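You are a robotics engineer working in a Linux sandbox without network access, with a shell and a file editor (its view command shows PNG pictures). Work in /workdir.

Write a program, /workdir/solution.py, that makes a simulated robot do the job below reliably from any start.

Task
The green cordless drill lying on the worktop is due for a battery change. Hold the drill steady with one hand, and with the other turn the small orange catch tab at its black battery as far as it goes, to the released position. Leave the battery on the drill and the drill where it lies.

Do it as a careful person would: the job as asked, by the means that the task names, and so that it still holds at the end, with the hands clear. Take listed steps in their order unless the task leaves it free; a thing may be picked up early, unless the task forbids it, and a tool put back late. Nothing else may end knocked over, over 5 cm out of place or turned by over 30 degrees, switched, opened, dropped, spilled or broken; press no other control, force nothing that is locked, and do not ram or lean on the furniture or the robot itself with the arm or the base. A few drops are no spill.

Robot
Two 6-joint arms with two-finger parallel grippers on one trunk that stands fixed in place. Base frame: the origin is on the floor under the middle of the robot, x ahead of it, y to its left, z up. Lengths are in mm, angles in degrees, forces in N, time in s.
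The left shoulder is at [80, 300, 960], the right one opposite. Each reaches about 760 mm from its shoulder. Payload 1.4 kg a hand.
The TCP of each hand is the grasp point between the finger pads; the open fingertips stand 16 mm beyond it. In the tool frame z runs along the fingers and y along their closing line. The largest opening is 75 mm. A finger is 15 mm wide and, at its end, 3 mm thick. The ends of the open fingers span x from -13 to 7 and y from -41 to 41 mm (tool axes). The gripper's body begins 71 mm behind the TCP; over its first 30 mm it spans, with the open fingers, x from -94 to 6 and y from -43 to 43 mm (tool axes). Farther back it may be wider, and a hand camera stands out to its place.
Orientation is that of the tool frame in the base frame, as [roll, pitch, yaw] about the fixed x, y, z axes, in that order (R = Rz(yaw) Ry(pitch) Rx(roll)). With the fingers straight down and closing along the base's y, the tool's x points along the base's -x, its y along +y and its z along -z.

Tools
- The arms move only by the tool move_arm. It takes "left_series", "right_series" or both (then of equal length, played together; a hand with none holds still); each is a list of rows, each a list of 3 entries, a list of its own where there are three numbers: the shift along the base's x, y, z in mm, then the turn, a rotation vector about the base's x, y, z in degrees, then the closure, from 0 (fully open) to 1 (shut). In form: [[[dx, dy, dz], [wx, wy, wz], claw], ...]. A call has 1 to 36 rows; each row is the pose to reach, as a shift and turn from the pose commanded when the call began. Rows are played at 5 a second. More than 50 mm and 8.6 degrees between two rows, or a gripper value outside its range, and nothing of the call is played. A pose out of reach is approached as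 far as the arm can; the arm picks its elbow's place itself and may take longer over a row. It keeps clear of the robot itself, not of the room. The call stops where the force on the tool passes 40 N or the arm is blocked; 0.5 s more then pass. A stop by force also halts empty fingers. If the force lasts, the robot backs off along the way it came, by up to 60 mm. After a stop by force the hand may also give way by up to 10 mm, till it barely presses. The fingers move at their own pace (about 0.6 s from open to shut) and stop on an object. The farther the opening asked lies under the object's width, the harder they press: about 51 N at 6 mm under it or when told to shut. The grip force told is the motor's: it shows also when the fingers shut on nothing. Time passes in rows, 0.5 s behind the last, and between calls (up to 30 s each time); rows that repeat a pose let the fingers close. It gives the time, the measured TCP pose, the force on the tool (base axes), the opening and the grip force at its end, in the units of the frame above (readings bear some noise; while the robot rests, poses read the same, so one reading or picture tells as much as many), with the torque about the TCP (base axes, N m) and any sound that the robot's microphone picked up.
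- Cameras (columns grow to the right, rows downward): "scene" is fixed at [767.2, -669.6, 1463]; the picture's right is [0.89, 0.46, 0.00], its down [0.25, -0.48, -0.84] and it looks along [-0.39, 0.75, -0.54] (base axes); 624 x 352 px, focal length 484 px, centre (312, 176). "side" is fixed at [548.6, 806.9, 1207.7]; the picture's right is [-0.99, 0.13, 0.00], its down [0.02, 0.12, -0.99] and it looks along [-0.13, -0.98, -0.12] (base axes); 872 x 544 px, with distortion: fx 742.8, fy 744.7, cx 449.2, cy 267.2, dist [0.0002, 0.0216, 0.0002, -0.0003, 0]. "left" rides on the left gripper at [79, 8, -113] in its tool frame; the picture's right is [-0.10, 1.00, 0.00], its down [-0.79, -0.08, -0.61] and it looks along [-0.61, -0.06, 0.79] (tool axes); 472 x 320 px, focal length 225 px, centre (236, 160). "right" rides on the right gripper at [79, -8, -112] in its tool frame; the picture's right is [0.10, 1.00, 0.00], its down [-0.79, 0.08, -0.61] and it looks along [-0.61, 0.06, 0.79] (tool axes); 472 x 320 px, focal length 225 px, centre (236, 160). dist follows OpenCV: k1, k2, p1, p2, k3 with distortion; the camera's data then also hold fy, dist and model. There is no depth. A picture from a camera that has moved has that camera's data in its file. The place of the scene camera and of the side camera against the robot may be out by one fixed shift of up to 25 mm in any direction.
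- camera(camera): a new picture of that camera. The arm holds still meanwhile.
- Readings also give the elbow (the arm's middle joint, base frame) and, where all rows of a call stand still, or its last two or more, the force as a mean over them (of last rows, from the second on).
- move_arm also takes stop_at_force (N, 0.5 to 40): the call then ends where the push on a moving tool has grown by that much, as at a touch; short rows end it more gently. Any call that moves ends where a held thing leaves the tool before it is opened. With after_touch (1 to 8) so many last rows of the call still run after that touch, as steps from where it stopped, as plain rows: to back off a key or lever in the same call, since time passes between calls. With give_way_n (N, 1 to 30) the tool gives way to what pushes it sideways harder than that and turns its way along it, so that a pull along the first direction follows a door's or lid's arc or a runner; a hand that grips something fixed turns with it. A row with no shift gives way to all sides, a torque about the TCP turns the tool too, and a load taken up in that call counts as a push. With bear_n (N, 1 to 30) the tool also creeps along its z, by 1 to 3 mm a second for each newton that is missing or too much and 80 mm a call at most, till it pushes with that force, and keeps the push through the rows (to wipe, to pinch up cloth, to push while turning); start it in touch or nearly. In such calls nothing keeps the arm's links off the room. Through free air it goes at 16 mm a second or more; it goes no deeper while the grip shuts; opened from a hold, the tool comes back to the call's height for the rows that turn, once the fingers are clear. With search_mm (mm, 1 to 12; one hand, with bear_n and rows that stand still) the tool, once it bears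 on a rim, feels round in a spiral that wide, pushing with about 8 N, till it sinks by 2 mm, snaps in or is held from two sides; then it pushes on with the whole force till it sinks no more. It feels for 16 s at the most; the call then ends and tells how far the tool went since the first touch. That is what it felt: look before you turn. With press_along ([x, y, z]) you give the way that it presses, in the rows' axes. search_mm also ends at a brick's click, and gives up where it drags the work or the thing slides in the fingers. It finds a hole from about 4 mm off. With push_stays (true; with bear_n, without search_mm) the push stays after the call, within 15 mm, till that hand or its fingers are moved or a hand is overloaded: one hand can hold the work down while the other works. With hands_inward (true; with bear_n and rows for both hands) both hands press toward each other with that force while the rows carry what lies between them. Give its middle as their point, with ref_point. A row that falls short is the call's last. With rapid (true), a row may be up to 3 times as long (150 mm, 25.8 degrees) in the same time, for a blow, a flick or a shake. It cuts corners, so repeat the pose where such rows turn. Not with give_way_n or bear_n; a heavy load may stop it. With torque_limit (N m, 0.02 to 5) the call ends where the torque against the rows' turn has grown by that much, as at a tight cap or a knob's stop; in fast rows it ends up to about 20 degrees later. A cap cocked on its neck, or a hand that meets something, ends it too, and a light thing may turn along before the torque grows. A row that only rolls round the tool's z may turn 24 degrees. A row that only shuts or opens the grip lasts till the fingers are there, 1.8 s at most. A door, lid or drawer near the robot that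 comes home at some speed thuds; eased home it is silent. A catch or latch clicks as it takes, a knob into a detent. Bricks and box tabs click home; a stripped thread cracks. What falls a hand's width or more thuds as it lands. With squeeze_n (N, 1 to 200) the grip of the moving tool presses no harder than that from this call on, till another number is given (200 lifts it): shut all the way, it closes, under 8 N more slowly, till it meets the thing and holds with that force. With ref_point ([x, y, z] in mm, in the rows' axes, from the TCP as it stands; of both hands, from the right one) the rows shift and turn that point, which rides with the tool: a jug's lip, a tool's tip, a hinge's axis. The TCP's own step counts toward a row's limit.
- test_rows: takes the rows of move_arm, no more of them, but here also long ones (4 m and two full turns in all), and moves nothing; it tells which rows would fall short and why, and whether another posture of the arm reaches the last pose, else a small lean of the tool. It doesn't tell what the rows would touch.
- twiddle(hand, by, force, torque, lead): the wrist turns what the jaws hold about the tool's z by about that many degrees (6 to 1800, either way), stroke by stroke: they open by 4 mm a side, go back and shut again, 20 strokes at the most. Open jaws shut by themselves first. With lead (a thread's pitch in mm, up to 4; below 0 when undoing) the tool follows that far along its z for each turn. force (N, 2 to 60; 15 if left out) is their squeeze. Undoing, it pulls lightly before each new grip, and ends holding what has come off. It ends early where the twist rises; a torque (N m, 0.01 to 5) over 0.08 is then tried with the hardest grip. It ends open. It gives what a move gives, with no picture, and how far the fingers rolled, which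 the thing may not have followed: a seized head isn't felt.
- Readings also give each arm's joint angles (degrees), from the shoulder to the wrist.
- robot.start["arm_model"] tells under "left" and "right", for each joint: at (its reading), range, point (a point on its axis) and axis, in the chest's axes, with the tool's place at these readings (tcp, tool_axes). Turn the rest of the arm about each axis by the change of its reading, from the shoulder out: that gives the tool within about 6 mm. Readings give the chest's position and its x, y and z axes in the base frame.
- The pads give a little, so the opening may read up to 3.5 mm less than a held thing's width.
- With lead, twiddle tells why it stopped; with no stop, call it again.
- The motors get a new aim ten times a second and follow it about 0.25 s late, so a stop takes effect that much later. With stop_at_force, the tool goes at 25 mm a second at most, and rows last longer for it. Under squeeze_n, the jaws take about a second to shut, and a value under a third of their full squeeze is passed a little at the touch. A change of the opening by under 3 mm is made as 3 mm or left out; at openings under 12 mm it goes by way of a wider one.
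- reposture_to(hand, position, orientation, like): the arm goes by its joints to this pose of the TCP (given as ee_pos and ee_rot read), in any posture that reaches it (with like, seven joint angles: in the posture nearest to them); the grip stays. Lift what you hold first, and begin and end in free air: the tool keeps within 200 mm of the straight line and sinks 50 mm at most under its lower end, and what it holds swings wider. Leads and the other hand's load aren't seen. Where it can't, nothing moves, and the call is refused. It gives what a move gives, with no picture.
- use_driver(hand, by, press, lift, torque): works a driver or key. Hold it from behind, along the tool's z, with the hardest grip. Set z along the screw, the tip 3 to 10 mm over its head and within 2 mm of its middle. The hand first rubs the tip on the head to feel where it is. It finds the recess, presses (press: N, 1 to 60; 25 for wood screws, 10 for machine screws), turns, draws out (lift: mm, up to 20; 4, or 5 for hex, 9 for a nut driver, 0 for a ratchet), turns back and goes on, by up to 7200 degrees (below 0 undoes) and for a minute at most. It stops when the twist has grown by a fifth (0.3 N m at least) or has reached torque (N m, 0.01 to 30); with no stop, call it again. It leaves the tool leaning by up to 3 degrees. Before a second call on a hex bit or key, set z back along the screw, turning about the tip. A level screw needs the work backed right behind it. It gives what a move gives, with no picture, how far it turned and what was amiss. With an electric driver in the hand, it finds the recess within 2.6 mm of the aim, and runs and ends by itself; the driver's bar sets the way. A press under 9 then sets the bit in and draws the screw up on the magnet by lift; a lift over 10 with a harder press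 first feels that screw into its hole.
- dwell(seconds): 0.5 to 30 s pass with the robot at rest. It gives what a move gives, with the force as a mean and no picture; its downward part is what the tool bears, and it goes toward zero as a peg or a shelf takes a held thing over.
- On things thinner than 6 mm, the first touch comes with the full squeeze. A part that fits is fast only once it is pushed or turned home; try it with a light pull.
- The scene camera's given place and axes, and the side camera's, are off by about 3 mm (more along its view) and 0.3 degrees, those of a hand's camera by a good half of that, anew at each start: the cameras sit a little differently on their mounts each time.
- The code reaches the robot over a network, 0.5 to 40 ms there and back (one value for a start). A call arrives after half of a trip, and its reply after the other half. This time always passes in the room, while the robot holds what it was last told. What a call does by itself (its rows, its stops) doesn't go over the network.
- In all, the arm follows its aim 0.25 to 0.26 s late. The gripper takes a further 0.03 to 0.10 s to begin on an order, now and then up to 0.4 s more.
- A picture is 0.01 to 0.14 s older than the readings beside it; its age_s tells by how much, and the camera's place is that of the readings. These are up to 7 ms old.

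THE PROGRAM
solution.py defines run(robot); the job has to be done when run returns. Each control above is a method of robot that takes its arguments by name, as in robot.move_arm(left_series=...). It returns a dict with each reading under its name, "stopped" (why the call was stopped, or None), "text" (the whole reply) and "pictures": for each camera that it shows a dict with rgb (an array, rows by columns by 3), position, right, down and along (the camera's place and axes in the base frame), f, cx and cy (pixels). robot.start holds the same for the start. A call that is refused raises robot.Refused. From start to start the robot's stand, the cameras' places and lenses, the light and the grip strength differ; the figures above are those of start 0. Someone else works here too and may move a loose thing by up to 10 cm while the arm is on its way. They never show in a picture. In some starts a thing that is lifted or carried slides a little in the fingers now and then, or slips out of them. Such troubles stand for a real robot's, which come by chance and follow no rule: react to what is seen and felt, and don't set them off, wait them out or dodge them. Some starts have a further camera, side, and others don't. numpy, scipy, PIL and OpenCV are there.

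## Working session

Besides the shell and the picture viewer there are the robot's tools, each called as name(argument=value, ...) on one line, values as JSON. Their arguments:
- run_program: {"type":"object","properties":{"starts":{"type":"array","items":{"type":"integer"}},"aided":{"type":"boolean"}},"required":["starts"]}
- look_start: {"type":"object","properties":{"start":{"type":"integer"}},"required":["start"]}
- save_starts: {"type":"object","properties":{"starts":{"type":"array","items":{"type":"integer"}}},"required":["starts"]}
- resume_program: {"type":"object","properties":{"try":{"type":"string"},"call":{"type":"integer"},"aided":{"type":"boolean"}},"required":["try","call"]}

Start 0 reads:
t: 0.0
left_ee_pos: [307.2, 298.7, 884.9]
left_ee_rot: [-179.6, 0.4, 179.7]
left_wrist_force: [-0.6, 0.1, 0.1]
left_ft_torque: [0.0, 0.0, 0.0]
left_grip_width: 75.1
left_grip_force: 0.1
left_joint angles: [0.1, 7.9, 0.0, 118.2, 53.5, 89.6, -0.2]
left_elbow: [116.1, 300.1, 1221.0]
right_ee_pos: [306.6, -302.5, 884.5]
right_ee_rot: [-179.6, 0.3, -180.0]
right_wrist_force: [-0.9, -0.8, 1.1]
right_ft_torque: [-0.04, -0.02, 0.01]
right_grip_width: 75.1
right_grip_force: 0.0
right_joint angles: [-0.3, 7.9, 0.0, 118.3, 53.5, 90.4, -0.2]
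right_elbow: [116.1, -299.9, 1221.0]
chest position: [0.1, -0.2, 960.0]
chest axes: [[1.0, 0.0, 0.0], [0.0, 1.0, 0.0], [0.0, 0.0, 1.0]]
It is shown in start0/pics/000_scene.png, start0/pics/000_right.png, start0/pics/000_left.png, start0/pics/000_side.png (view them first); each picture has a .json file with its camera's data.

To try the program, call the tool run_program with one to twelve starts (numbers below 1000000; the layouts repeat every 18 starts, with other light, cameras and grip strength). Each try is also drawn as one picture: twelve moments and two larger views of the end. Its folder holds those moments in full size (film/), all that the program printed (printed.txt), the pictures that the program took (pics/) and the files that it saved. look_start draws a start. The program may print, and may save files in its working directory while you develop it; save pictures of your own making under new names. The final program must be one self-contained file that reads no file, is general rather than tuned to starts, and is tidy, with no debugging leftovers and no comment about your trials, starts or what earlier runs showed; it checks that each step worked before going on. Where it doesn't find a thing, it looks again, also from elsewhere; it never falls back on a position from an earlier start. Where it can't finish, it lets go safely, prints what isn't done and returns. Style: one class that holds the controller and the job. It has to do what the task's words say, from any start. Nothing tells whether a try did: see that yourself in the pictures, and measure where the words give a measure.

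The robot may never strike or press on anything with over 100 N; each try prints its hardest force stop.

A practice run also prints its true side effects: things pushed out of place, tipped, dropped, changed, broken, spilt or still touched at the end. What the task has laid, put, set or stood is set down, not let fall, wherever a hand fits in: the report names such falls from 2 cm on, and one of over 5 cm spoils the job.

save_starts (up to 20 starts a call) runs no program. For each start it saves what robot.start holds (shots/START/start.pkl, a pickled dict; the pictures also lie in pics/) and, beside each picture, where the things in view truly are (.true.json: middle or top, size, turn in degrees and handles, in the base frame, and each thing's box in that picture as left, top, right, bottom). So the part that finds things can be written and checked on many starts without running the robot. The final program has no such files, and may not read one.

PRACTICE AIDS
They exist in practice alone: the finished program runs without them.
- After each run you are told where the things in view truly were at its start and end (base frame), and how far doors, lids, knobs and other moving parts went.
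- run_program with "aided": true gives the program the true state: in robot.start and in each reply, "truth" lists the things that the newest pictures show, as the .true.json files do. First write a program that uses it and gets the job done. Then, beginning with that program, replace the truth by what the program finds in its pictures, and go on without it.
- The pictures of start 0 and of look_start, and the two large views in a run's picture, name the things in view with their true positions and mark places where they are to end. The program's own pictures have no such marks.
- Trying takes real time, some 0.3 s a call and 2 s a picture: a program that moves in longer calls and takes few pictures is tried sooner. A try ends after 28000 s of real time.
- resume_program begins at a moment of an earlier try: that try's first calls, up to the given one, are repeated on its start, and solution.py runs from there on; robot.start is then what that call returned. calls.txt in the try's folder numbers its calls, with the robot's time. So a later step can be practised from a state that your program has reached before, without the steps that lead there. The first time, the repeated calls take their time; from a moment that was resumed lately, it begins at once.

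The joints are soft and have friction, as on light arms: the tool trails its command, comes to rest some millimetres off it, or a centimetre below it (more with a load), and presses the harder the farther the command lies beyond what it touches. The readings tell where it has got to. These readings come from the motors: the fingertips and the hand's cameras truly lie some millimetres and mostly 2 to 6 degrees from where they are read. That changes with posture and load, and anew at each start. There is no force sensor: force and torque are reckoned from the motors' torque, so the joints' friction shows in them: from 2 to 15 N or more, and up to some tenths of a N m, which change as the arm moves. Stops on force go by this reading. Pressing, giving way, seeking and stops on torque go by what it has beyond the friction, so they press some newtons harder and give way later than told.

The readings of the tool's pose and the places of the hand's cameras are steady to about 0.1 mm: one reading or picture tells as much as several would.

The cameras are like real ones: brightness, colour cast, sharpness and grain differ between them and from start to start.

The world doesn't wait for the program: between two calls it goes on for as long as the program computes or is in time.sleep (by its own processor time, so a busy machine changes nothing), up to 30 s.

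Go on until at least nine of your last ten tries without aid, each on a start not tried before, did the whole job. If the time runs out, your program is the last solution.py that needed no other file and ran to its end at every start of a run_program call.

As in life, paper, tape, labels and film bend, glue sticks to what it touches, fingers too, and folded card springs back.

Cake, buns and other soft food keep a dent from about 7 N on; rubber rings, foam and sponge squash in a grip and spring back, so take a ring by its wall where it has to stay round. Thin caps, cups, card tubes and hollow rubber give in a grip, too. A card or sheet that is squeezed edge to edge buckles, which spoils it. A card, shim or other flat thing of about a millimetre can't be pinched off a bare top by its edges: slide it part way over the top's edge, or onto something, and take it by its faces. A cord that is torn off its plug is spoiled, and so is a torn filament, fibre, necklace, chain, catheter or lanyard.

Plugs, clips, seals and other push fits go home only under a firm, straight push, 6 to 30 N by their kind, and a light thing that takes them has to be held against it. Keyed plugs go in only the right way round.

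```bash
cd /workdir; ls -laR . | head -50; cat start0/pics/*.json; nproc; python3 -V; pip list 2>/dev/null
```

```text
.:
total 16
drwxr-xr-x  4 agent agent 4096 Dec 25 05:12 .
drwxr-xr-x 22 root  root  4096 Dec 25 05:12 ..
drwxr-xr-x  2 agent agent 4096 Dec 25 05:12 pics
drwxr-xr-x  3 agent agent 4096 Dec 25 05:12 start0

./pics:
total 8
drwxr-xr-x 2 agent agent 4096 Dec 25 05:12 .
drwxr-xr-x 4 agent agent 4096 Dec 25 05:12 ..

./start0:
total 12
drwxr-xr-x 3 agent agent 4096 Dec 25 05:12 .
drwxr-xr-x 4 agent agent 4096 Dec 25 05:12 ..
drwxr-xr-x 2 agent agent 4096 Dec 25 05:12 pics

./start0/pics:
total 1352
drwxr-xr-x 2 agent agent   4096 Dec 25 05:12 .
drwxr-xr-x 3 agent agent   4096 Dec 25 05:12 ..
-rw-r--r-- 1 agent agent    197 Jan  1  1970 000_left.json
-rw-r--r-- 1 agent agent 193397 Jan  1  1970 000_left.png
-rw-r--r-- 1 agent agent    196 Jan  1  1970 000_right.json
-rw-r--r-- 1 agent agent 223381 Jan  1  1970 000_right.png
-rw-r--r-- 1 agent agent    195 Jan  1  1970 000_scene.json
-rw-r--r-- 1 agent agent 326546 Jan  1  1970 000_scene.png
-rw-r--r-- 1 agent agent    274 Jan  1  1970 000_side.json
-rw-r--r-- 1 agent agent 608801 Jan  1  1970 000_side.png
{"position": [226.8, 307.8, 996.9], "right": [0.1013, 0.9949, -0.0059], "down": [0.7827, -0.0761, 0.6178], "along": [0.6141, -0.0672, -0.7863], "f": 224.6, "cx": 236.0, "cy": 160.0, "age_s": 0.035}{"position": [227.6, -308.8, 997.3], "right": [-0.0977, 0.9952, -0.008], "down": [0.7837, 0.0819, 0.6157], "along": [0.6134, 0.0539, -0.7879], "f": 224.6, "cx": 236.0, "cy": 160.0, "age_s": 0.021}{"position": [767.2, -669.6, 1463.0], "right": [0.8873, 0.4611, 0.0], "down": [0.2492, -0.4795, -0.8414], "along": [-0.388, 0.7466, -0.5404], "f": 483.6, "cx": 312.0, "cy": 176.0, "age_s": 0.029}{"position": [548.6, 806.9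, 1207.7], "right": [-0.9914, 0.1307, 0.0], "down": [0.0161, 0.1223, -0.9924], "along": [-0.1297, -0.9838, -0.1234], "f": 742.8, "cx": 449.2, "cy": 267.2, "fy": 744.7, "dist": [0.0002, 0.0216, 0.0002, -0.0003, 0], "model": "radial", "age_s": 0.035}2
Python 3.13.15
```

View /workdir/start0/pics/000_scene.png

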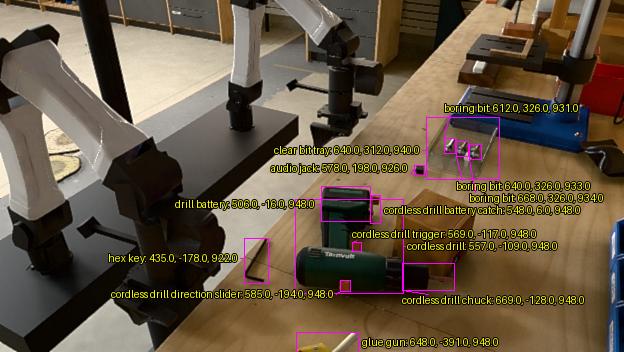

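View /workdir/start0/pics/000_right.png

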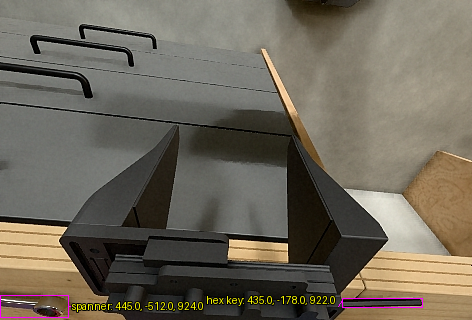

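View /workdir/start0/pics/000_left.png

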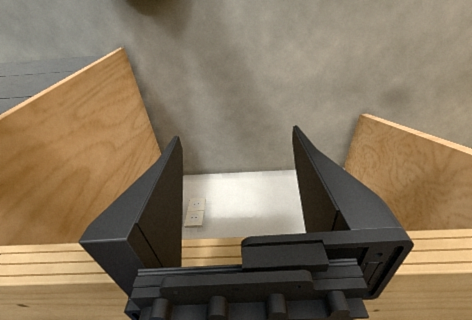

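View /workdir/start0/pics/000_side.png

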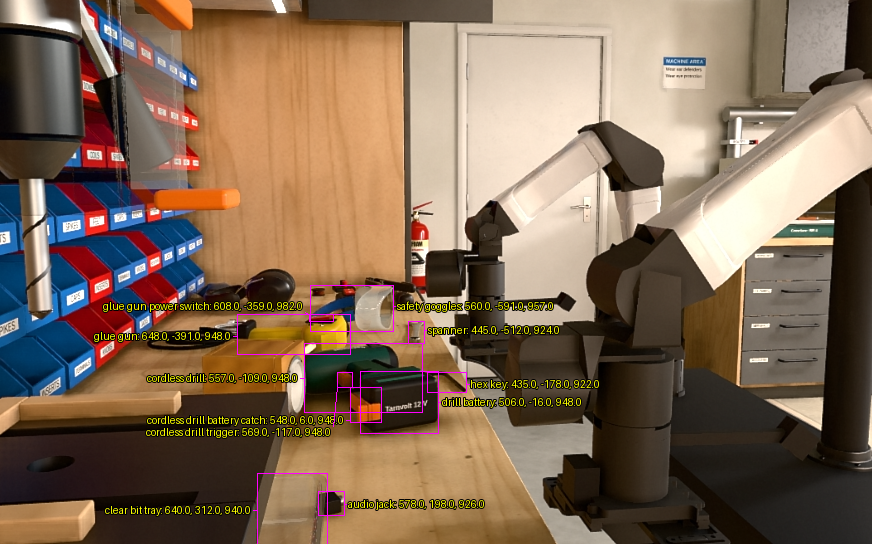

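save_starts(starts=[0,1,2,3,4,5,6,7,8,9,10,11,12,13,14,15,16,17])

```text
shots/0: start.pkl, pics/000_scene.true.json, pics/000_right.true.json, pics/000_left.true.json, pics/000_side.true.json
shots/1: start.pkl, pics/000_scene.true.json, pics/000_right.true.json, pics/000_left.true.json, pics/000_side.true.json
shots/2: start.pkl, pics/000_scene.true.json, pics/000_right.true.json, pics/000_left.true.json, pics/000_side.true.json
shots/3: start.pkl, pics/000_scene.true.json, pics/000_right.true.json, pics/000_left.true.json, pics/000_side.true.json
shots/4: start.pkl, pics/000_scene.true.json, pics/000_right.true.json, pics/000_left.true.json, pics/000_side.true.json
shots/5: start.pkl, pics/000_scene.true.json, pics/000_right.true.json, pics/000_left.true.json, pics/000_side.true.json
shots/6: start.pkl, pics/000_scene.true.json, pics/000_right.true.json, pics/000_left.true.json, pics/000_side.true.json
shots/7: start.pkl, pics/000_scene.true.json, pics/000_right.true.json, pics/000_left.true.json, pics/000_side.true.json
shots/8: start.pkl, pics/000_scene.true.json, pics/000_right.true.json, pics/000_left.true.json, pics/000_side.true.json
shots/9: start.pkl, pics/000_scene.true.json, pics/000_right.true.json, pics/000_left.true.json, pics/000_side.true.json
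shots/10: start.pkl, pics/000_scene.true.json, pics/000_right.true.json, pics/000_left.true.json, pics/000_side.true.json
shots/11: start.pkl, pics/000_scene.true.json, pics/000_right.true.json, pics/000_left.true.json, pics/000_side.true.json
shots/12: start.pkl, pics/000_scene.true.json, pics/000_right.true.json, pics/000_left.true.json, pics/000_side.true.json
shots/13: start.pkl, pics/000_scene.true.json, pics/000_right.true.json, pics/000_left.true.json, pics/000_side.true.json
shots/14: start.pkl, pics/000_scene.true.json, pics/000_right.true.json, pics/000_left.true.json, pics/000_side.true.json
shots/15: start.pkl, pics/000_scene.true.json, pics/000_right.true.json, pics/000_left.true.json, pics/000_side.true.json
shots/16: start.pkl, pics/000_scene.true.json, pics/000_right.true.json, pics/000_left.true.json, pics/000_side.true.json
shots/17: start.pkl, pics/000_scene.true.json, pics/000_right.true.json, pics/000_left.true.json, pics/000_side.true.json
```

```bash
cd /workdir; ls -R shots | head -40; python3 -c "
import numpy, scipy, cv2, PIL; print(numpy.__version__, scipy.__version__, cv2.__version__, PIL.__version__)"; python3 -c "import matplotlib" ; python3 -c "import torch"; python3 -c "import sklearn"; which gcc g++ cc; free -g
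```

```text
shots:
0
1
10
11
12
13
14
15
16
17
2
3
4
5
6
7
8
9

shots/0:
pics
start.pkl

shots/0/pics:
000_left.json
000_left.png
000_left.true.json
000_right.json
000_right.png
000_right.true.json
000_scene.json
000_scene.png
000_scene.true.json
000_side.json
000_side.png
000_side.true.json

shots/1:
pics
2.3.5 1.16.1 4.12.0 12.3.0
               total        used        free      shared  buff/cache   available
Mem:               3           0           3           0           0           3
Swap:              0           0           0Traceback (most recent call last):
  File "<string>", line 1, in <module>
    import matplotlib
ModuleNotFoundError: No module named 'matplotlib'
Traceback (most recent call last):
  File "<string>", line 1, in <module>
    import torch
ModuleNotFoundError: No module named 'torch'
Traceback (most recent call last):
  File "<string>", line 1, in <module>
    import sklearn
ModuleNotFoundError: No module named 'sklearn'
which: no gcc in (/usr/local/sbin:/usr/local/bin:/usr/sbin:/usr/bin:/sbin:/bin)
which: no g++ in (/usr/local/sbin:/usr/local/bin:/usr/sbin:/usr/bin:/sbin:/bin)
which: no cc in (/usr/local/sbin:/usr/local/bin:/usr/sbin:/usr/bin:/sbin:/bin)
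```

```bash
cd /workdir; cat shots/0/pics/000_scene.true.json; echo; python3 -c "
import pickle, numpy as np
s=pickle.load(open('shots/0/start.pkl','rb'))
for k,v in s.items():
    if k=='pictures':
        for c,p in v.items(): print(c,{a:(b if a!='rgb' else b.shape) for a,b in p.items()})
    else: print(k,repr(v))
"
```

```text
{"time_s": 0.0, "things": [{"name": "cordless drill", "centre": [557.0, -109.0, 948.0], "size": [56.0, 158.0, 168.0], "yaw": 177.0, "tilt": 90, "foot_top_z": [920.0, 976.0], "handles": [[527.0, -95.0, 948.0]], "box": [295, 199, 403, 293]}, {"name": "cordless drill battery catch", "centre": [548.0, 6.0, 948.0], "handles": [[550.0, 25.0, 948.0]], "moves": "turns", "axis": [0.0, 0.0, -1.0], "pivot": [559.0, -28.0, 948.0], "now": 0.0, "shut_open": [0.0, 60.0], "box": [370, 195, 380, 223]}, {"name": "hex key", "centre": [435.0, -178.0, 922.0], "size": [95.0, 36.0, 5.0], "yaw": -80.0, "tilt": 0, "foot_top_z": [920.0, 925.0], "handles": [[418.0, -171.0, 922.0]], "box": [244, 238, 268, 283]}, {"name": "spanner", "centre": [445.0, -512.0, 924.0], "size": [174.0, 30.0, 9.0], "yaw": -96.0, "tilt": 1, "foot_top_z": [918.0, 929.0], "handles": [[444.0, -513.0, 924.0]]}, {"name": "audio jack", "centre": [578.0, 198.0, 926.0], "size": [20.0, 20.0, 12.0], "yaw": -70.0, "tilt": 0, "foot_top_z": [920.0, 932.0], "box": [414, 165, 424, 175]}, {"name": "cordless drill direction slider", "centre": [585.0, -194.0, 948.0], "handles": [[585.0, -195.0, 948.0]], "moves": "slides", "axis": [-0.94, -0.34, 0.0], "now": 0.0, "shut_open": [0.0, 14.0], "box": [340, 280, 350, 291]}, {"name": "boring bit", "centre": [612.0, 326.0, 931.0], "size": [63.0, 15.0, 15.0], "yaw": -90.0, "tilt": 0, "foot_top_z": [924.0, 939.0], "box": [444, 138, 455, 153]}, {"name": "glue gun power switch",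 "centre": [608.0, -359.0, 982.0], "handles": [[596.0, -356.0, 986.0]], "moves": "turns", "axis": [-0.26, -0.97, 0.0], "pivot": [608.0, -359.0, 981.0], "now": -7.0, "shut_open": [-7.0, 7.0]}, {"name": "cordless drill trigger", "centre": [569.0, -117.0, 948.0], "handles": [[576.0, -114.0, 948.0]], "moves": "slides", "axis": [-0.94, -0.34, 0.0], "now": -0.0, "shut_open": [0.0, 8.0], "box": [352, 242, 361, 251]}, {"name": "clear bit tray", "centre": [640.0, 312.0, 940.0], "size": [190.0, 110.0, 40.0], "yaw": -90.0, "tilt": 0, "foot_top_z": [920.0, 960.0], "box": [426, 117, 499, 179]}, {"name": "boring bit", "centre": [640.0, 326.0, 933.0], "size": [63.0, 18.0, 18.0], "yaw": -90.0, "tilt": 0, "foot_top_z": [924.0, 942.0], "box": [456, 141, 468, 156]}, {"name": "glue gun", "centre": [648.0, -391.0, 948.0], "size": [56.0, 230.0, 155.0], "yaw": 34.0, "tilt": 90, "foot_top_z": [920.0, 976.0], "handles": [[684.0, -383.0, 948.0]], "box": [296, 332, 358, 352]}, {"name": "drill battery", "centre": [506.0, -16.0, 948.0], "size": [56.0, 85.0, 42.0], "yaw": -156.0, "tilt": 90, "foot_top_z": [920.0, 976.0], "box": [321, 186, 370, 221]}, {"name": "boring bit", "centre": [668.0, 326.0, 934.0], "size": [63.0, 21.0, 21.0], "yaw": -90.0, "tilt": 0, "foot_top_z": [924.0, 945.0], "box": [469, 144, 481, 159]}, {"name": "safety goggles", "centre": [560.0, -591.0, 957.0], "size": [164.0, 159.0, 76.0], "yaw": -90.0, "tilt": 1, "foot_top_z": [919.0, 996.0]}, {"name": "cordless drill chuck", "centre": [669.0, -128.0, 948.0], "moves": "turns", "axis": [0.94, 0.34, 0.0], "pivot": [665.0, -130.0, 948.0], "now": -0.0, "shut_open": [0.0, 360.0], "box": [402, 263, 454, 290]}]}
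stopped None
text 't: 0.0\nleft_ee_pos: [307.2, 298.7, 884.9]\nleft_ee_rot: [-179.6, 0.4, 179.7]\nleft_wrist_force: [-0.6, 0.1, 0.1]\nleft_ft_torque: [0.0, 0.0, 0.0]\nleft_grip_width: 75.1\nleft_grip_force: 0.1\nleft_joint angles: [0.1, 7.9, 0.0, 118.2, 53.5, 89.6, -0.2]\nleft_elbow: [116.1, 300.1, 1221.0]\nright_ee_pos: [306.6, -302.5, 884.5]\nright_ee_rot: [-179.6, 0.3, -180.0]\nright_wrist_force: [-0.9, -0.8, 1.1]\nright_ft_torque: [-0.04, -0.02, 0.01]\nright_grip_width: 75.1\nright_grip_force: 0.0\nright_joint angles: [-0.3, 7.9, 0.0, 118.3, 53.5, 90.4, -0.2]\nright_elbow: [116.1, -299.9, 1221.0]\nchest position: [0.1, -0.2, 960.0]\nchest axes: [[1.0, 0.0, 0.0], [0.0, 1.0, 0.0], [0.0, 0.0, 1.0]]'
t 0.0
left_ee_pos [307.2, 298.7, 884.9]
left_ee_rot [-179.6, 0.4, 179.7]
left_wrist_force [-0.6, 0.1, 0.1]
left_ft_torque [0.0, 0.0, 0.0]
left_grip_width 75.1
left_grip_force 0.1
left_joint angles [0.1, 7.9, 0.0, 118.2, 53.5, 89.6, -0.2]
left_elbow [116.1, 300.1, 1221.0]
right_ee_pos [306.6, -302.5, 884.5]
right_ee_rot [-179.6, 0.3, -180.0]
right_wrist_force [-0.9, -0.8, 1.1]
right_ft_torque [-0.04, -0.02, 0.01]
right_grip_width 75.1
right_grip_force 0.0
right_joint angles [-0.3, 7.9, 0.0, 118.3, 53.5, 90.4, -0.2]
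right_elbow [116.1, -299.9, 1221.0]
chest position [0.1, -0.2, 960.0]
chest axes [[1.0, 0.0, 0.0], [0.0, 1.0, 0.0], [0.0, 0.0, 1.0]]
scene {'position': array([ 767.2, -669.6, 1463. ]), 'right': array([0.8873, 0.4611, 0.    ]), 'down': array([ 0.2492, -0.4795, -0.8414]), 'along': array([-0.388 ,  0.7466, -0.5404]), 'f': 483.6, 'cx': 312.0, 'cy': 176.0, 'age_s': 0.029, 'rgb': (352, 624, 3)}
right {'position': array([ 227.6, -308.8,  997.3]), 'right': array([-0.0977,  0.9952, -0.008 ]), 'down': array([0.7837, 0.0819, 0.6157]), 'along': array([ 0.6134,  0.0539, -0.7879]), 'f': 224.6, 'cx': 236.0, 'cy': 160.0, 'age_s': 0.021, 'rgb': (320, 472, 3)}
left {'position': array([226.8, 307.8, 996.9]), 'right': array([ 0.1013,  0.9949, -0.0059]), 'down': array([ 0.7827, -0.0761,  0.6178]), 'along': array([ 0.6141, -0.0672, -0.7863]), 'f': 224.6, 'cx': 236.0, 'cy': 160.0, 'age_s': 0.035, 'rgb': (320, 472, 3)}
side {'position': array([ 548.6,  806.9, 1207.7]), 'right': array([-0.9914,  0.1307,  0.    ]), 'down': array([ 0.0161,  0.1223, -0.9924]), 'along': array([-0.1297, -0.9838, -0.1234]), 'f': 742.8, 'cx': 449.2, 'cy': 267.2, 'fy': 744.7, 'dist': array([ 0.0002,  0.0216,  0.0002, -0.0003,  0.    ]), 'model': 'radial', 'age_s': 0.035, 'rgb': (544, 872, 3)}
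arm_model {'left': {'at': [0.1, 7.92, 0.0, 118.2, 53.51, 89.63, -0.16], 'range': [[-148.0, 173.0], [-88.0, 118.0], [0.0, 0.0], [2.0, 175.0], [-88.0, 88.0], [2.0, 178.0], [-118.0, 118.0]], 'point': [[60.0, 300.0, -40.9], [80.0, 299.9, 0.0], [80.0, 299.9, 0.0], [116.4, 299.9, 261.5], [349.7, 299.5, 165.5], [389.6, 299.4, 91.8], [350.4, 299.3, 56.2]], 'axis': [[0.0, 0.0, -1.0], [0.0018, 1.0, 0.0], [0.0, 0.0, 0.0], [0.0018, 1.0, 0.0], [0.0018, 1.0, 0.0], [1.0, -0.0018, 0.0063], [-0.0063, 0.0065, 1.0]], 'slides': [False, False, False, False, False, False, False], 'tcp': [307.2, 298.6, -75.1], 'tool_axes': [[-1.0, 0.0045, -0.0064], [0.0045, 1.0, -0.0065], [0.0063, -0.0065, -1.0]]}, 'right': {'at': [-0.28, 7.9, 0.0, 118.34, 53.46, 90.43, -0.25], 'range': [[-148.0, 173.0], [-88.0, 118.0], [0.0, 0.0], [2.0, 175.0], [-88.0, 88.0], [2.0, 178.0], [-118.0, 118.0]], 'point': [[60.0, -300.0, -40.9], [80.0, -300.1, 0.0], [80.0, -300.1, 0.0], [116.3, -300.2, 261.5], [349.4, -301.4, 165.1], [389.2, -301.6, 91.3], [349.9, -301.7, 55.8]], 'axis': [[0.0, 0.0, 1.0], [0.0048, 1.0, 0.0], [0.0, 0.0, 0.0], [0.0048, 1.0, 0.0], [0.0048, 1.0, 0.0], [-1.0, 0.0048, -0.0053], [0.0053, -0.0076, -1.0]], 'slides': [False, False, False, False, False, False, False], 'tcp': [306.6, -302.6, -75.5], 'tool_axes': [[-1.0, 0.0005, -0.0053], [0.0006, 1.0, -0.0076], [0.0053, -0.0076, -1.0]]}}
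```

```bash
cd /workdir; python3 -c "
from PIL import Image, ImageDraw
for j in range(2):
    W=Image.new('RGB',(624*3,352*3))
    for i in range(9):
        im=Image.open(f'shots/{i+9*j}/pics/000_scene.png').convert('RGB'); print(im.size)
        im=im.resize((624,352))
        ImageDraw.Draw(im).text((5,5),str(i+9*j),fill=(255,255,0))
        W.paste(im,((i%3)*624,(i//3)*352))
    W.save(f'm{j}.png')
"
```

```text
(624, 352)
(624, 352)
(624, 352)
(624, 352)
(624, 352)
(624, 352)
(624, 352)
(624, 352)
(624, 352)
(624, 352)
(624, 352)
(624, 352)
(624, 352)
(624, 352)
(624, 352)
(624, 352)
(624, 352)
(624, 352)
```

View /workdir/m0.png

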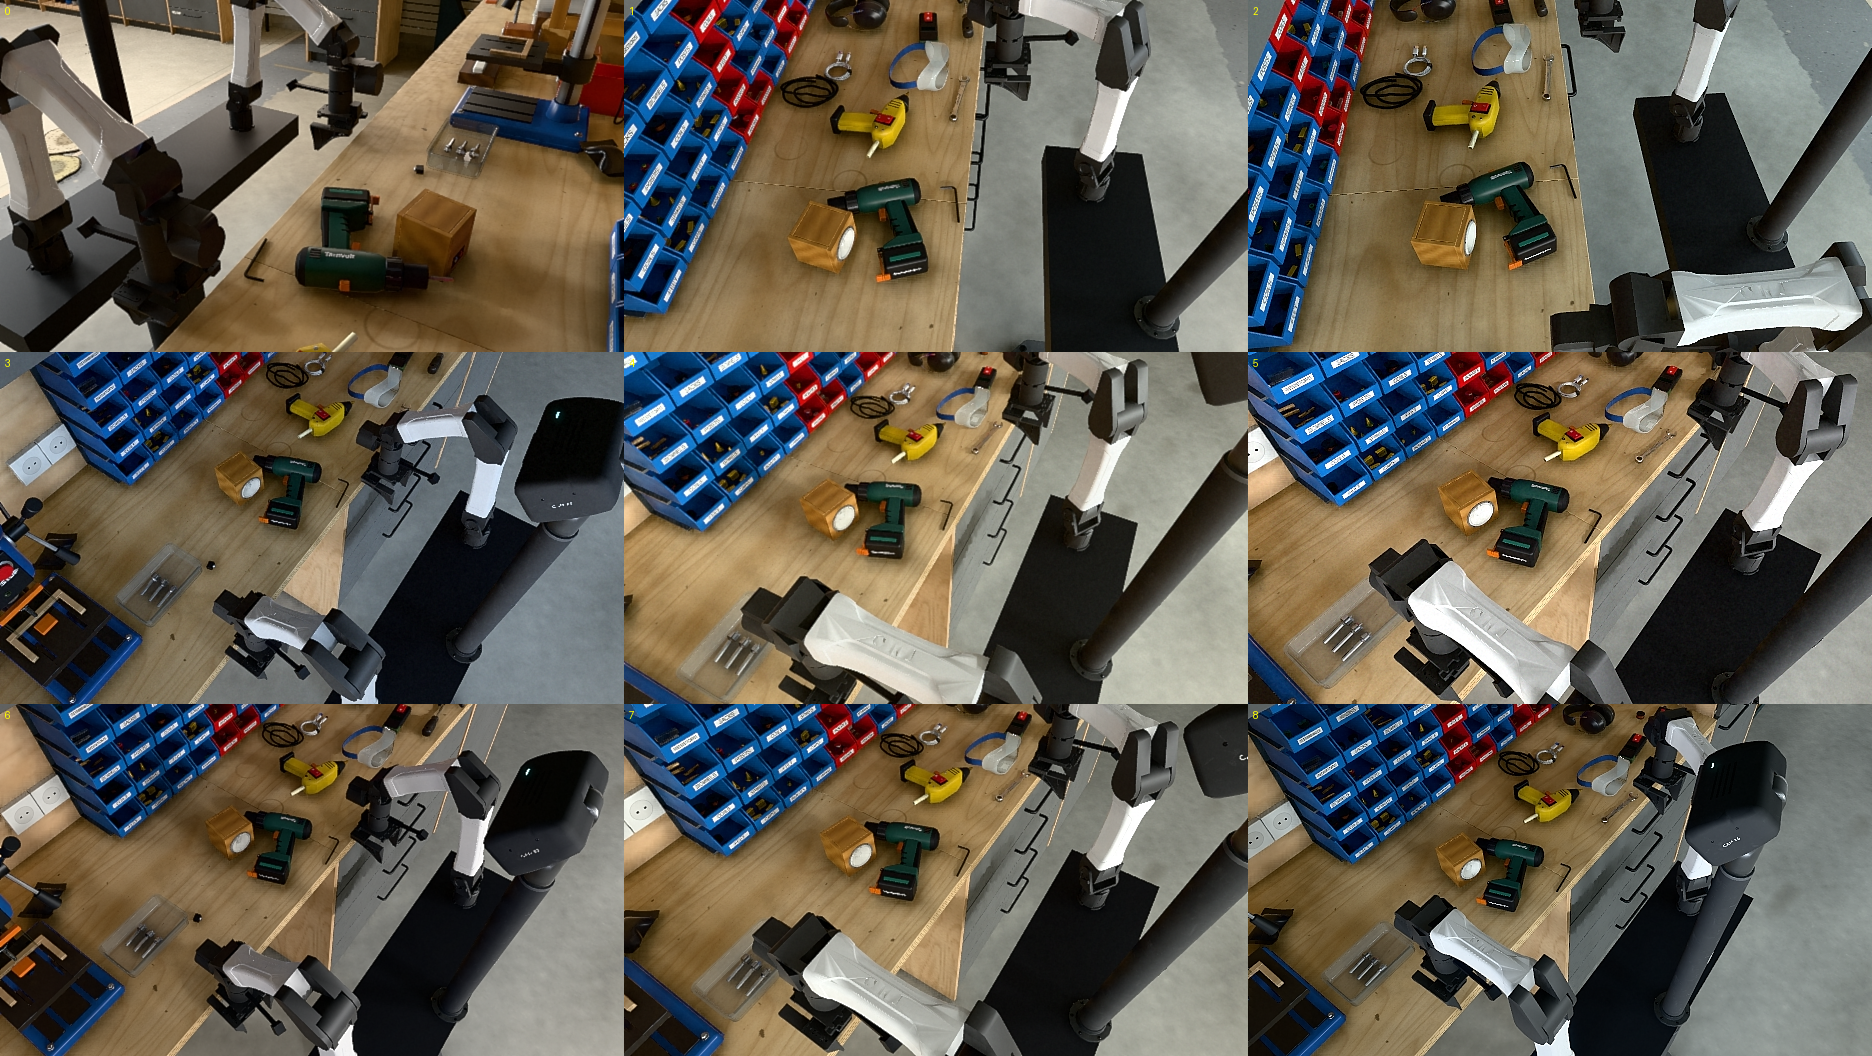

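View /workdir/m1.png

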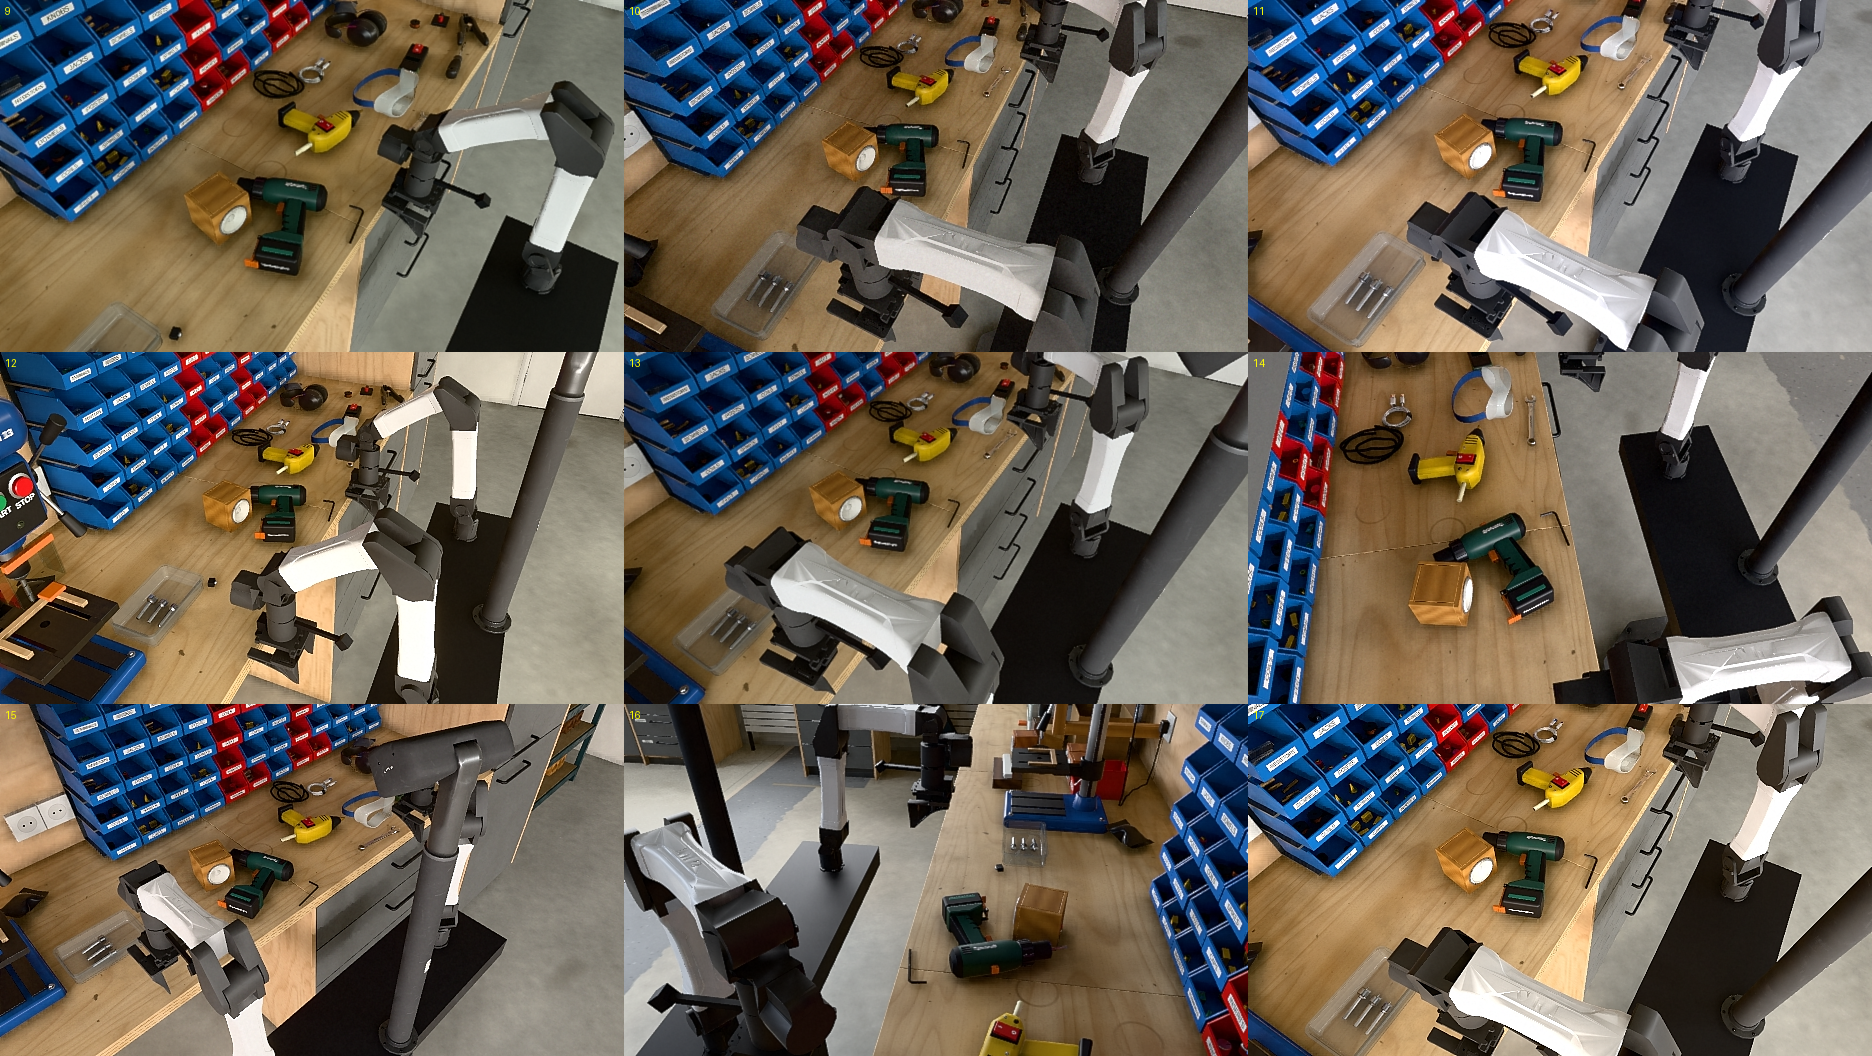

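```bash
cd /workdir; cat > truth.py <<'E'
import json,glob,pickle,numpy as np
def things(i):
    out=[]
    for f in glob.glob(f'shots/{i}/pics/*.true.json'):
        for t in json.load(open(f))['things']:
            if not any(o['name']==t['name'] and o['centre']==t['centre'] for o in out): out.append(t)
    return out
def get(ts,n):
    for t in ts:
        if t['name']==n: return t
if __name__=='__main__':
  for i in range(18):
    ts=things(i); s=pickle.load(open(f'shots/{i}/start.pkl','rb'))
    d=get(ts,'cordless drill');c=get(ts,'cordless drill battery catch');b=get(ts,'drill battery');k=get(ts,'cordless drill chuck')
    print(i,'drill',d['centre'],d['size'],d['yaw'],d['handles'],d['foot_top_z'],'\n  catch',c and (c['centre'],c['pivot'],c['axis'],c['handles'],c['now'],c['shut_open']),'\n  bat',b['centre'],b['size'],b['yaw'],'chuck',k and k['axis'], s['left_ee_pos'],s['chest position'],s['pictures']['scene']['position'],s['pictures']['scene']['f'], s['pictures'].get('side',{}).get('position'))
E
python3 truth.py
```

```text
0 drill [557.0, -109.0, 948.0] [56.0, 158.0, 168.0] 177.0 [[527.0, -95.0, 948.0]] [920.0, 976.0] 
  catch ([548.0, 6.0, 948.0], [559.0, -28.0, 948.0], [0.0, 0.0, -1.0], [[550.0, 25.0, 948.0]], 0.0, [0.0, 60.0]) 
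  bat [506.0, -16.0, 948.0] [56.0, 85.0, 42.0] -156.0 chuck [0.94, 0.34, 0.0] [307.2, 298.7, 884.9] [0.1, -0.2, 960.0] [ 767.2 -669.6 1463. ] 483.6 [ 548.6  806.9 1207.7]
1 drill [507.0, -109.0, 948.0] [56.0, 158.0, 168.0] 177.0 [[477.0, -95.0, 948.0]] [920.0, 976.0] 
  catch ([498.0, 6.0, 948.0], [509.0, -28.0, 948.0], [0.0, 0.0, -1.0], [[500.0, 25.0, 948.0]], 0.0, [0.0, 60.0]) 
  bat [456.0, -16.0, 948.0] [56.0, 85.0, 42.0] -156.0 chuck None [305.5, 301.1, 1033.6] [-0.0, -0.2, 959.9] [ 341.7  428.6 1788.4] 483.6 [ 237.8 1086.3 1336.8]
2 drill [507.0, -59.0, 948.0] [56.0, 158.0, 168.0] 177.0 [[477.0, -45.0, 948.0]] [920.0, 976.0] 
  catch ([498.0, 56.0, 948.0], [509.0, 22.0, 948.0], [0.0, 0.0, -1.0], [[500.0, 75.0, 948.0]], 0.0, [0.0, 60.0]) 
  bat [456.0, 34.0, 948.0] [56.0, 85.0, 42.0] -156.0 chuck None [306.3, 299.8, 1032.7] [0.1, -0.1, 960.0] [ 439.7  467.  1770.6] 483.6 [ 821.8 -826.2 1276.9]
3 drill [557.0, -109.0, 948.0] [56.0, 158.0, 168.0] 177.0 [[527.0, -95.0, 948.0]] [920.0, 976.0] 
  catch ([548.0, 6.0, 948.0], [559.0, -28.0, 948.0], [0.0, 0.0, -1.0], [[550.0, 25.0, 948.0]], 0.0, [0.0, 60.0]) 
  bat [506.0, -16.0, 948.0] [56.0, 85.0, 42.0] -156.0 chuck [0.94, 0.34, 0.0] [306.2, 298.4, 884.9] [-0.1, 0.0, 960.0] [  28.2  525.5 2022.6] 483.6 [ 452.2 1081.2 1526.8]
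4 drill [507.0, -109.0, 948.0] [56.0, 158.0, 168.0] 177.0 [[477.0, -95.0, 948.0]] [920.0, 976.0] 
  catch ([498.0, 6.0, 948.0], [509.0, -28.0, 948.0], [0.0, 0.0, -1.0], [[500.0, 25.0, 948.0]], 0.0, [0.0, 60.0]) 
  bat [456.0, -16.0, 948.0] [56.0, 85.0, 42.0] -156.0 chuck None [305.2, 299.5, 1033.8] [-0.0, 0.1, 960.0] [ 104.8  446.6 1701.5] 401.6 [ 640.  -898.4 1234.6]
5 drill [507.0, -59.0, 948.0] [56.0, 158.0, 168.0] 177.0 [[477.0, -45.0, 948.0]] [920.0, 976.0] 
  catch ([498.0, 56.0, 948.0], [509.0, 22.0, 948.0], [0.0, 0.0, -1.0], [[500.0, 75.0, 948.0]], 0.0, [0.0, 60.0]) 
  bat [456.0, 34.0, 948.0] [56.0, 85.0, 42.0] -156.0 chuck None [306.9, 297.8, 1032.7] [0.0, 0.1, 959.9] [  63.9  423.5 1704. ] 436.9 [ 662.8 -860.8 1390.4]
6 drill [557.0, -109.0, 948.0] [56.0, 158.0, 168.0] 177.0 [[527.0, -95.0, 948.0]] [920.0, 976.0] 
  catch ([548.0, 6.0, 948.0], [559.0, -28.0, 948.0], [0.0, 0.0, -1.0], [[550.0, 25.0, 948.0]], 0.0, [0.0, 60.0]) 
  bat [506.0, -16.0, 948.0] [56.0, 85.0, 42.0] -156.0 chuck [0.94, 0.34, 0.0] [305.8, 299.9, 885.0] [0.2, -0.0, 960.0] [  -8.9  537.2 1997.7] 483.6 [ 708.9 -770.1 1248.2]
7 drill [507.0, -109.0, 948.0] [56.0, 158.0, 168.0] 177.0 [[477.0, -95.0, 948.0]] [920.0, 976.0] 
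  catch ([498.0, 6.0, 948.0], [509.0, -28.0, 948.0], [0.0, 0.0, -1.0], [[500.0, 25.0, 948.0]], 0.0, [0.0, 60.0]) 
  bat [456.0, -16.0, 948.0] [56.0, 85.0, 42.0] -156.0 chuck None [305.2, 300.5, 1033.0] [0.3, -0.0, 960.1] [  93.3  416.1 1726. ] 408.5 [ 568.1 -864.9 1417.9]
8 drill [507.0, -59.0, 948.0] [56.0, 158.0, 168.0] 177.0 [[477.0, -45.0, 948.0]] [920.0, 976.0] 
  catch ([498.0, 56.0, 948.0], [509.0, 22.0, 948.0], [0.0, 0.0, -1.0], [[500.0, 75.0, 948.0]], 0.0, [0.0, 60.0]) 
  bat [456.0, 34.0, 948.0] [56.0, 85.0, 42.0] -156.0 chuck None [305.7, 299.6, 1032.7] [-0.0, -0.1, 960.1] [-111.8  545.7 1985.7] 483.6 [ 802.1 -805.8 1347. ]
9 drill [557.0, -109.0, 948.0] [56.0, 158.0, 168.0] 177.0 [[527.0, -95.0, 948.0]] [920.0, 976.0] 
  catch ([548.0, 6.0, 948.0], [559.0, -28.0, 948.0], [0.0, 0.0, -1.0], [[550.0, 25.0, 948.0]], 0.0, [0.0, 60.0]) 
  bat [506.0, -16.0, 948.0] [56.0, 85.0, 42.0] -156.0 chuck [0.94, 0.34, 0.0] [306.6, 299.8, 885.0] [0.0, -0.1, 960.1] [ 169.4  371.5 1741.6] 483.6 [ 449.1  785.9 1313.8]
10 drill [507.0, -109.0, 948.0] [56.0, 158.0, 168.0] 177.0 [[477.0, -95.0, 948.0]] [920.0, 976.0] 
  catch ([498.0, 6.0, 948.0], [509.0, -28.0, 948.0], [0.0, 0.0, -1.0], [[500.0, 25.0, 948.0]], 0.0, [0.0, 60.0]) 
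  bat [456.0, -16.0, 948.0] [56.0, 85.0, 42.0] -156.0 chuck None [305.1, 301.6, 1033.3] [0.1, 0.1, 959.8] [ 153.7  506.4 1674.6] 406.8 [ 631.5 -899.  1300.8]
11 drill [507.0, -59.0, 948.0] [56.0, 158.0, 168.0] 177.0 [[477.0, -45.0, 948.0]] [920.0, 976.0] 
  catch ([498.0, 56.0, 948.0], [509.0, 22.0, 948.0], [0.0, 0.0, -1.0], [[500.0, 75.0, 948.0]], 0.0, [0.0, 60.0]) 
  bat [456.0, 34.0, 948.0] [56.0, 85.0, 42.0] -156.0 chuck None [305.4, 300.0, 1033.3] [-0.1, 0.1, 959.8] [ 144.2  455.6 1717.6] 425.9 [ 626.1 -897.9 1286.5]
12 drill [557.0, -109.0, 948.0] [56.0, 158.0, 168.0] 177.0 [[527.0, -95.0, 948.0]] [920.0, 976.0] 
  catch ([548.0, 6.0, 948.0], [559.0, -28.0, 948.0], [0.0, 0.0, -1.0], [[550.0, 25.0, 948.0]], 0.0, [0.0, 60.0]) 
  bat [506.0, -16.0, 948.0] [56.0, 85.0, 42.0] -156.0 chuck None [305.8, 299.3, 885.1] [0.1, 0.1, 960.0] [  66.8  885.7 1723.2] 483.6 [ 325.1 1435.2 1697.6]
13 drill [507.0, -109.0, 948.0] [56.0, 158.0, 168.0] 177.0 [[477.0, -95.0, 948.0]] [920.0, 976.0] 
  catch ([498.0, 6.0, 948.0], [509.0, -28.0, 948.0], [0.0, 0.0, -1.0], [[500.0, 25.0, 948.0]], 0.0, [0.0, 60.0]) 
  bat [456.0, -16.0, 948.0] [56.0, 85.0, 42.0] -156.0 chuck None [306.1, 302.5, 1033.2] [-0.0, 0.0, 960.1] [  43.   450.8 1653.6] 406.0 [ 713.3 -824.5 1388.2]
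14 drill [507.0, -59.0, 948.0] [56.0, 158.0, 168.0] 177.0 [[477.0, -45.0, 948.0]] [920.0, 976.0] 
  catch ([498.0, 56.0, 948.0], [509.0, 22.0, 948.0], [0.0, 0.0, -1.0], [[500.0, 75.0, 948.0]], 0.0, [0.0, 60.0]) 
  bat [456.0, 34.0, 948.0] [56.0, 85.0, 42.0] -156.0 chuck None [306.0, 302.2, 1033.3] [0.2, 0.1, 960.0] [ 477.1  427.1 1800.6] 483.6 [ 298.   743.3 1314.1]
15 drill [507.0, -59.0, 948.0] [56.0, 158.0, 168.0] 177.0 [[477.0, -45.0, 948.0]] [920.0, 976.0] 
  catch ([498.0, 56.0, 948.0], [509.0, 22.0, 948.0], [0.0, 0.0, -1.0], [[500.0, 75.0, 948.0]], 0.0, [0.0, 60.0]) 
  bat [456.0, 34.0, 948.0] [56.0, 85.0, 42.0] -156.0 chuck None [305.5, 300.2, 1033.4] [0.1, -0.0, 959.9] [-288.7  531.6 1869.8] 483.6 [ 721.6 -869.5 1286.1]
16 drill [507.0, -59.0, 948.0] [56.0, 158.0, 168.0] 177.0 [[477.0, -45.0, 948.0]] [920.0, 976.0] 
  catch ([498.0, 56.0, 948.0], [509.0, 22.0, 948.0], [0.0, 0.0, -1.0], [[500.0, 75.0, 948.0]], 0.0, [0.0, 60.0]) 
  bat [456.0, 34.0, 948.0] [56.0, 85.0, 42.0] -156.0 chuck None [306.1, 300.7, 1033.3] [0.0, -0.0, 959.9] [ 527.4 -788.5 1577.9] 483.6 [ 415.9  755.8 1290.7]
17 drill [507.0, -59.0, 948.0] [56.0, 158.0, 168.0] 177.0 [[477.0, -45.0, 948.0]] [920.0, 976.0] 
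  catch ([498.0, 56.0, 948.0], [509.0, 22.0, 948.0], [0.0, 0.0, -1.0], [[500.0, 75.0, 948.0]], 0.0, [0.0, 60.0]) 
  bat [456.0, 34.0, 948.0] [56.0, 85.0, 42.0] -156.0 chuck None [308.4, 302.3, 1033.5] [0.1, -0.0, 959.9] [ 141.3  437.  1728. ] 424.7 [ 198.9 1480.1 1415.5]
```

```bash
cd /workdir; cat > cam.py <<'E'
import numpy as np, cv2
def proj(p,P):
    P=np.atleast_2d(np.array(P,float))-np.array(p['position'])
    x=P@np.array(p['right']);y=P@np.array(p['down']);z=P@np.array(p['along'])
    x=x/z;y=y/z
    if 'dist' in p:
        k1,k2,p1,p2,k3=p['dist'][:5]; r2=x*x+y*y; d=1+k1*r2+k2*r2*r2+k3*r2**3
        x,y=x*d+2*p1*x*y+p2*(r2+2*x*x), y*d+p1*(r2+2*y*y)+2*p2*x*y
    return np.c_[p['cx']+p['f']*x,p['cy']+p.get('fy',p['f'])*y]
E
python3 -c "
import pickle,numpy as np,cv2
from truth import *
from cam import *
tiles=[]
for i in range(18):
    s=pickle.load(open(f'shots/{i}/start.pkl','rb')); d=get(things(i),'cordless drill')
    p=s['pictures']['side']; print(i,{k:v for k,v in p.items() if k in('f','dist','model')},p['rgb'].shape,[ (k,q['rgb'].shape,q['f'],q.get('dist')) for k,q in s['pictures'].items() if k!='side'])
    u,v=proj(p,np.array(d['centre'])+[0,50,0])[0]
    im=cv2.getRectSubPix(p['rgb'],(200,150),(u,v)); tiles.append(cv2.resize(im,(400,300),interpolation=cv2.INTER_CUBIC))
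tiles+= [tiles[0]*0]*2
cv2.imwrite('m.png',np.vstack([np.hstack(tiles[j*5:j*5+5]) for j in range(4)])[...,::-1])
"
```

```text
0 {'f': 742.8, 'dist': array([ 0.0002,  0.0216,  0.0002, -0.0003,  0.    ]), 'model': 'radial'} (544, 872, 3) [('scene', (352, 624, 3), 483.6, None), ('right', (320, 472, 3), 224.6, None), ('left', (320, 472, 3), 224.6, None)]
1 {'f': 742.8, 'dist': array([ 0.0002,  0.0216,  0.0002, -0.0003,  0.    ]), 'model': 'radial'} (544, 872, 3) [('scene', (352, 624, 3), 483.6, None), ('right', (320, 472, 3), 224.6, None), ('left', (320, 472, 3), 224.6, None)]
2 {'f': 742.8, 'dist': array([ 0.0002,  0.0216,  0.0002, -0.0003,  0.    ]), 'model': 'radial'} (544, 872, 3) [('scene', (352, 624, 3), 483.6, None), ('right', (320, 472, 3), 224.6, None), ('left', (320, 472, 3), 224.6, None)]
3 {'f': 742.8, 'dist': array([ 0.0002,  0.0216,  0.0002, -0.0003,  0.    ]), 'model': 'radial'} (544, 872, 3) [('scene', (352, 624, 3), 483.6, None), ('right', (320, 472, 3), 224.6, None), ('left', (320, 472, 3), 224.6, None)]
4 {'f': 742.8, 'dist': array([ 0.0002,  0.0216,  0.0002, -0.0003,  0.    ]), 'model': 'radial'} (544, 872, 3) [('scene', (352, 624, 3), 401.6, None), ('right', (320, 472, 3), 224.6, None), ('left', (320, 472, 3), 224.6, None)]
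5 {'f': 742.8, 'dist': array([ 0.0002,  0.0216,  0.0002, -0.0003,  0.    ]), 'model': 'radial'} (544, 872, 3) [('scene', (352, 624, 3), 436.9, None), ('right', (320, 472, 3), 224.6, None), ('left', (320, 472, 3), 224.6, None)]
6 {'f': 742.8, 'dist': array([ 0.0002,  0.0216,  0.0002, -0.0003,  0.    ]), 'model': 'radial'} (544, 872, 3) [('scene', (352, 624, 3), 483.6, None), ('right', (320, 472, 3), 224.6, None), ('left', (320, 472, 3), 224.6, None)]
7 {'f': 742.8, 'dist': array([ 0.0002,  0.0216,  0.0002, -0.0003,  0.    ]), 'model': 'radial'} (544, 872, 3) [('scene', (352, 624, 3), 408.5, None), ('right', (320, 472, 3), 224.6, None), ('left', (320, 472, 3), 224.6, None)]
8 {'f': 742.8, 'dist': array([ 0.0002,  0.0216,  0.0002, -0.0003,  0.    ]), 'model': 'radial'} (544, 872, 3) [('scene', (352, 624, 3), 483.6, None), ('right', (320, 472, 3), 224.6, None), ('left', (320, 472, 3), 224.6, None)]
9 {'f': 742.8, 'dist': array([ 0.0002,  0.0216,  0.0002, -0.0003,  0.    ]), 'model': 'radial'} (544, 872, 3) [('scene', (352, 624, 3), 483.6, None), ('right', (320, 472, 3), 224.6, None), ('left', (320, 472, 3), 224.6, None)]
10 {'f': 742.8, 'dist': array([ 0.0002,  0.0216,  0.0002, -0.0003,  0.    ]), 'model': 'radial'} (544, 872, 3) [('scene', (352, 624, 3), 406.8, None), ('right', (320, 472, 3), 224.6, None), ('left', (320, 472, 3), 224.6, None)]
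11 {'f': 742.8, 'dist': array([ 0.0002,  0.0216,  0.0002, -0.0003,  0.    ]), 'model': 'radial'} (544, 872, 3) [('scene', (352, 624, 3), 425.9, None), ('right', (320, 472, 3), 224.6, None), ('left', (320, 472, 3), 224.6, None)]
12 {'f': 742.8, 'dist': array([ 0.0002,  0.0216,  0.0002, -0.0003,  0.    ]), 'model': 'radial'} (544, 872, 3) [('scene', (352, 624, 3), 483.6, None), ('right', (320, 472, 3), 224.6, None), ('left', (320, 472, 3), 224.6, None)]
13 {'f': 742.8, 'dist': array([ 0.0002,  0.0216,  0.0002, -0.0003,  0.    ]), 'model': 'radial'} (544, 872, 3) [('scene', (352, 624, 3), 406.0, None), ('right', (320, 472, 3), 224.6, None), ('left', (320, 472, 3), 224.6, None)]
14 {'f': 742.8, 'dist': array([ 0.0002,  0.0216,  0.0002, -0.0003,  0.    ]), 'model': 'radial'} (544, 872, 3) [('scene', (352, 624, 3), 483.6, None), ('right', (320, 472, 3), 224.6, None), ('left', (320, 472, 3), 224.6, None)]
15 {'f': 742.8, 'dist': array([ 0.0002,  0.0216,  0.0002, -0.0003,  0.    ]), 'model': 'radial'} (544, 872, 3) [('scene', (352, 624, 3), 483.6, None), ('right', (320, 472, 3), 224.6, None), ('left', (320, 472, 3), 224.6, None)]
16 {'f': 742.8, 'dist': array([ 0.0002,  0.0216,  0.0002, -0.0003,  0.    ]), 'model': 'radial'} (544, 872, 3) [('scene', (352, 624, 3), 483.6, None), ('right', (320, 472, 3), 224.6, None), ('left', (320, 472, 3), 224.6, None)]
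17 {'f': 742.8, 'dist': array([ 0.0002,  0.0216,  0.0002, -0.0003,  0.    ]), 'model': 'radial'} (544, 872, 3) [('scene', (352, 624, 3), 424.7, None), ('right', (320, 472, 3), 224.6, None), ('left', (320, 472, 3), 224.6, None)]
```

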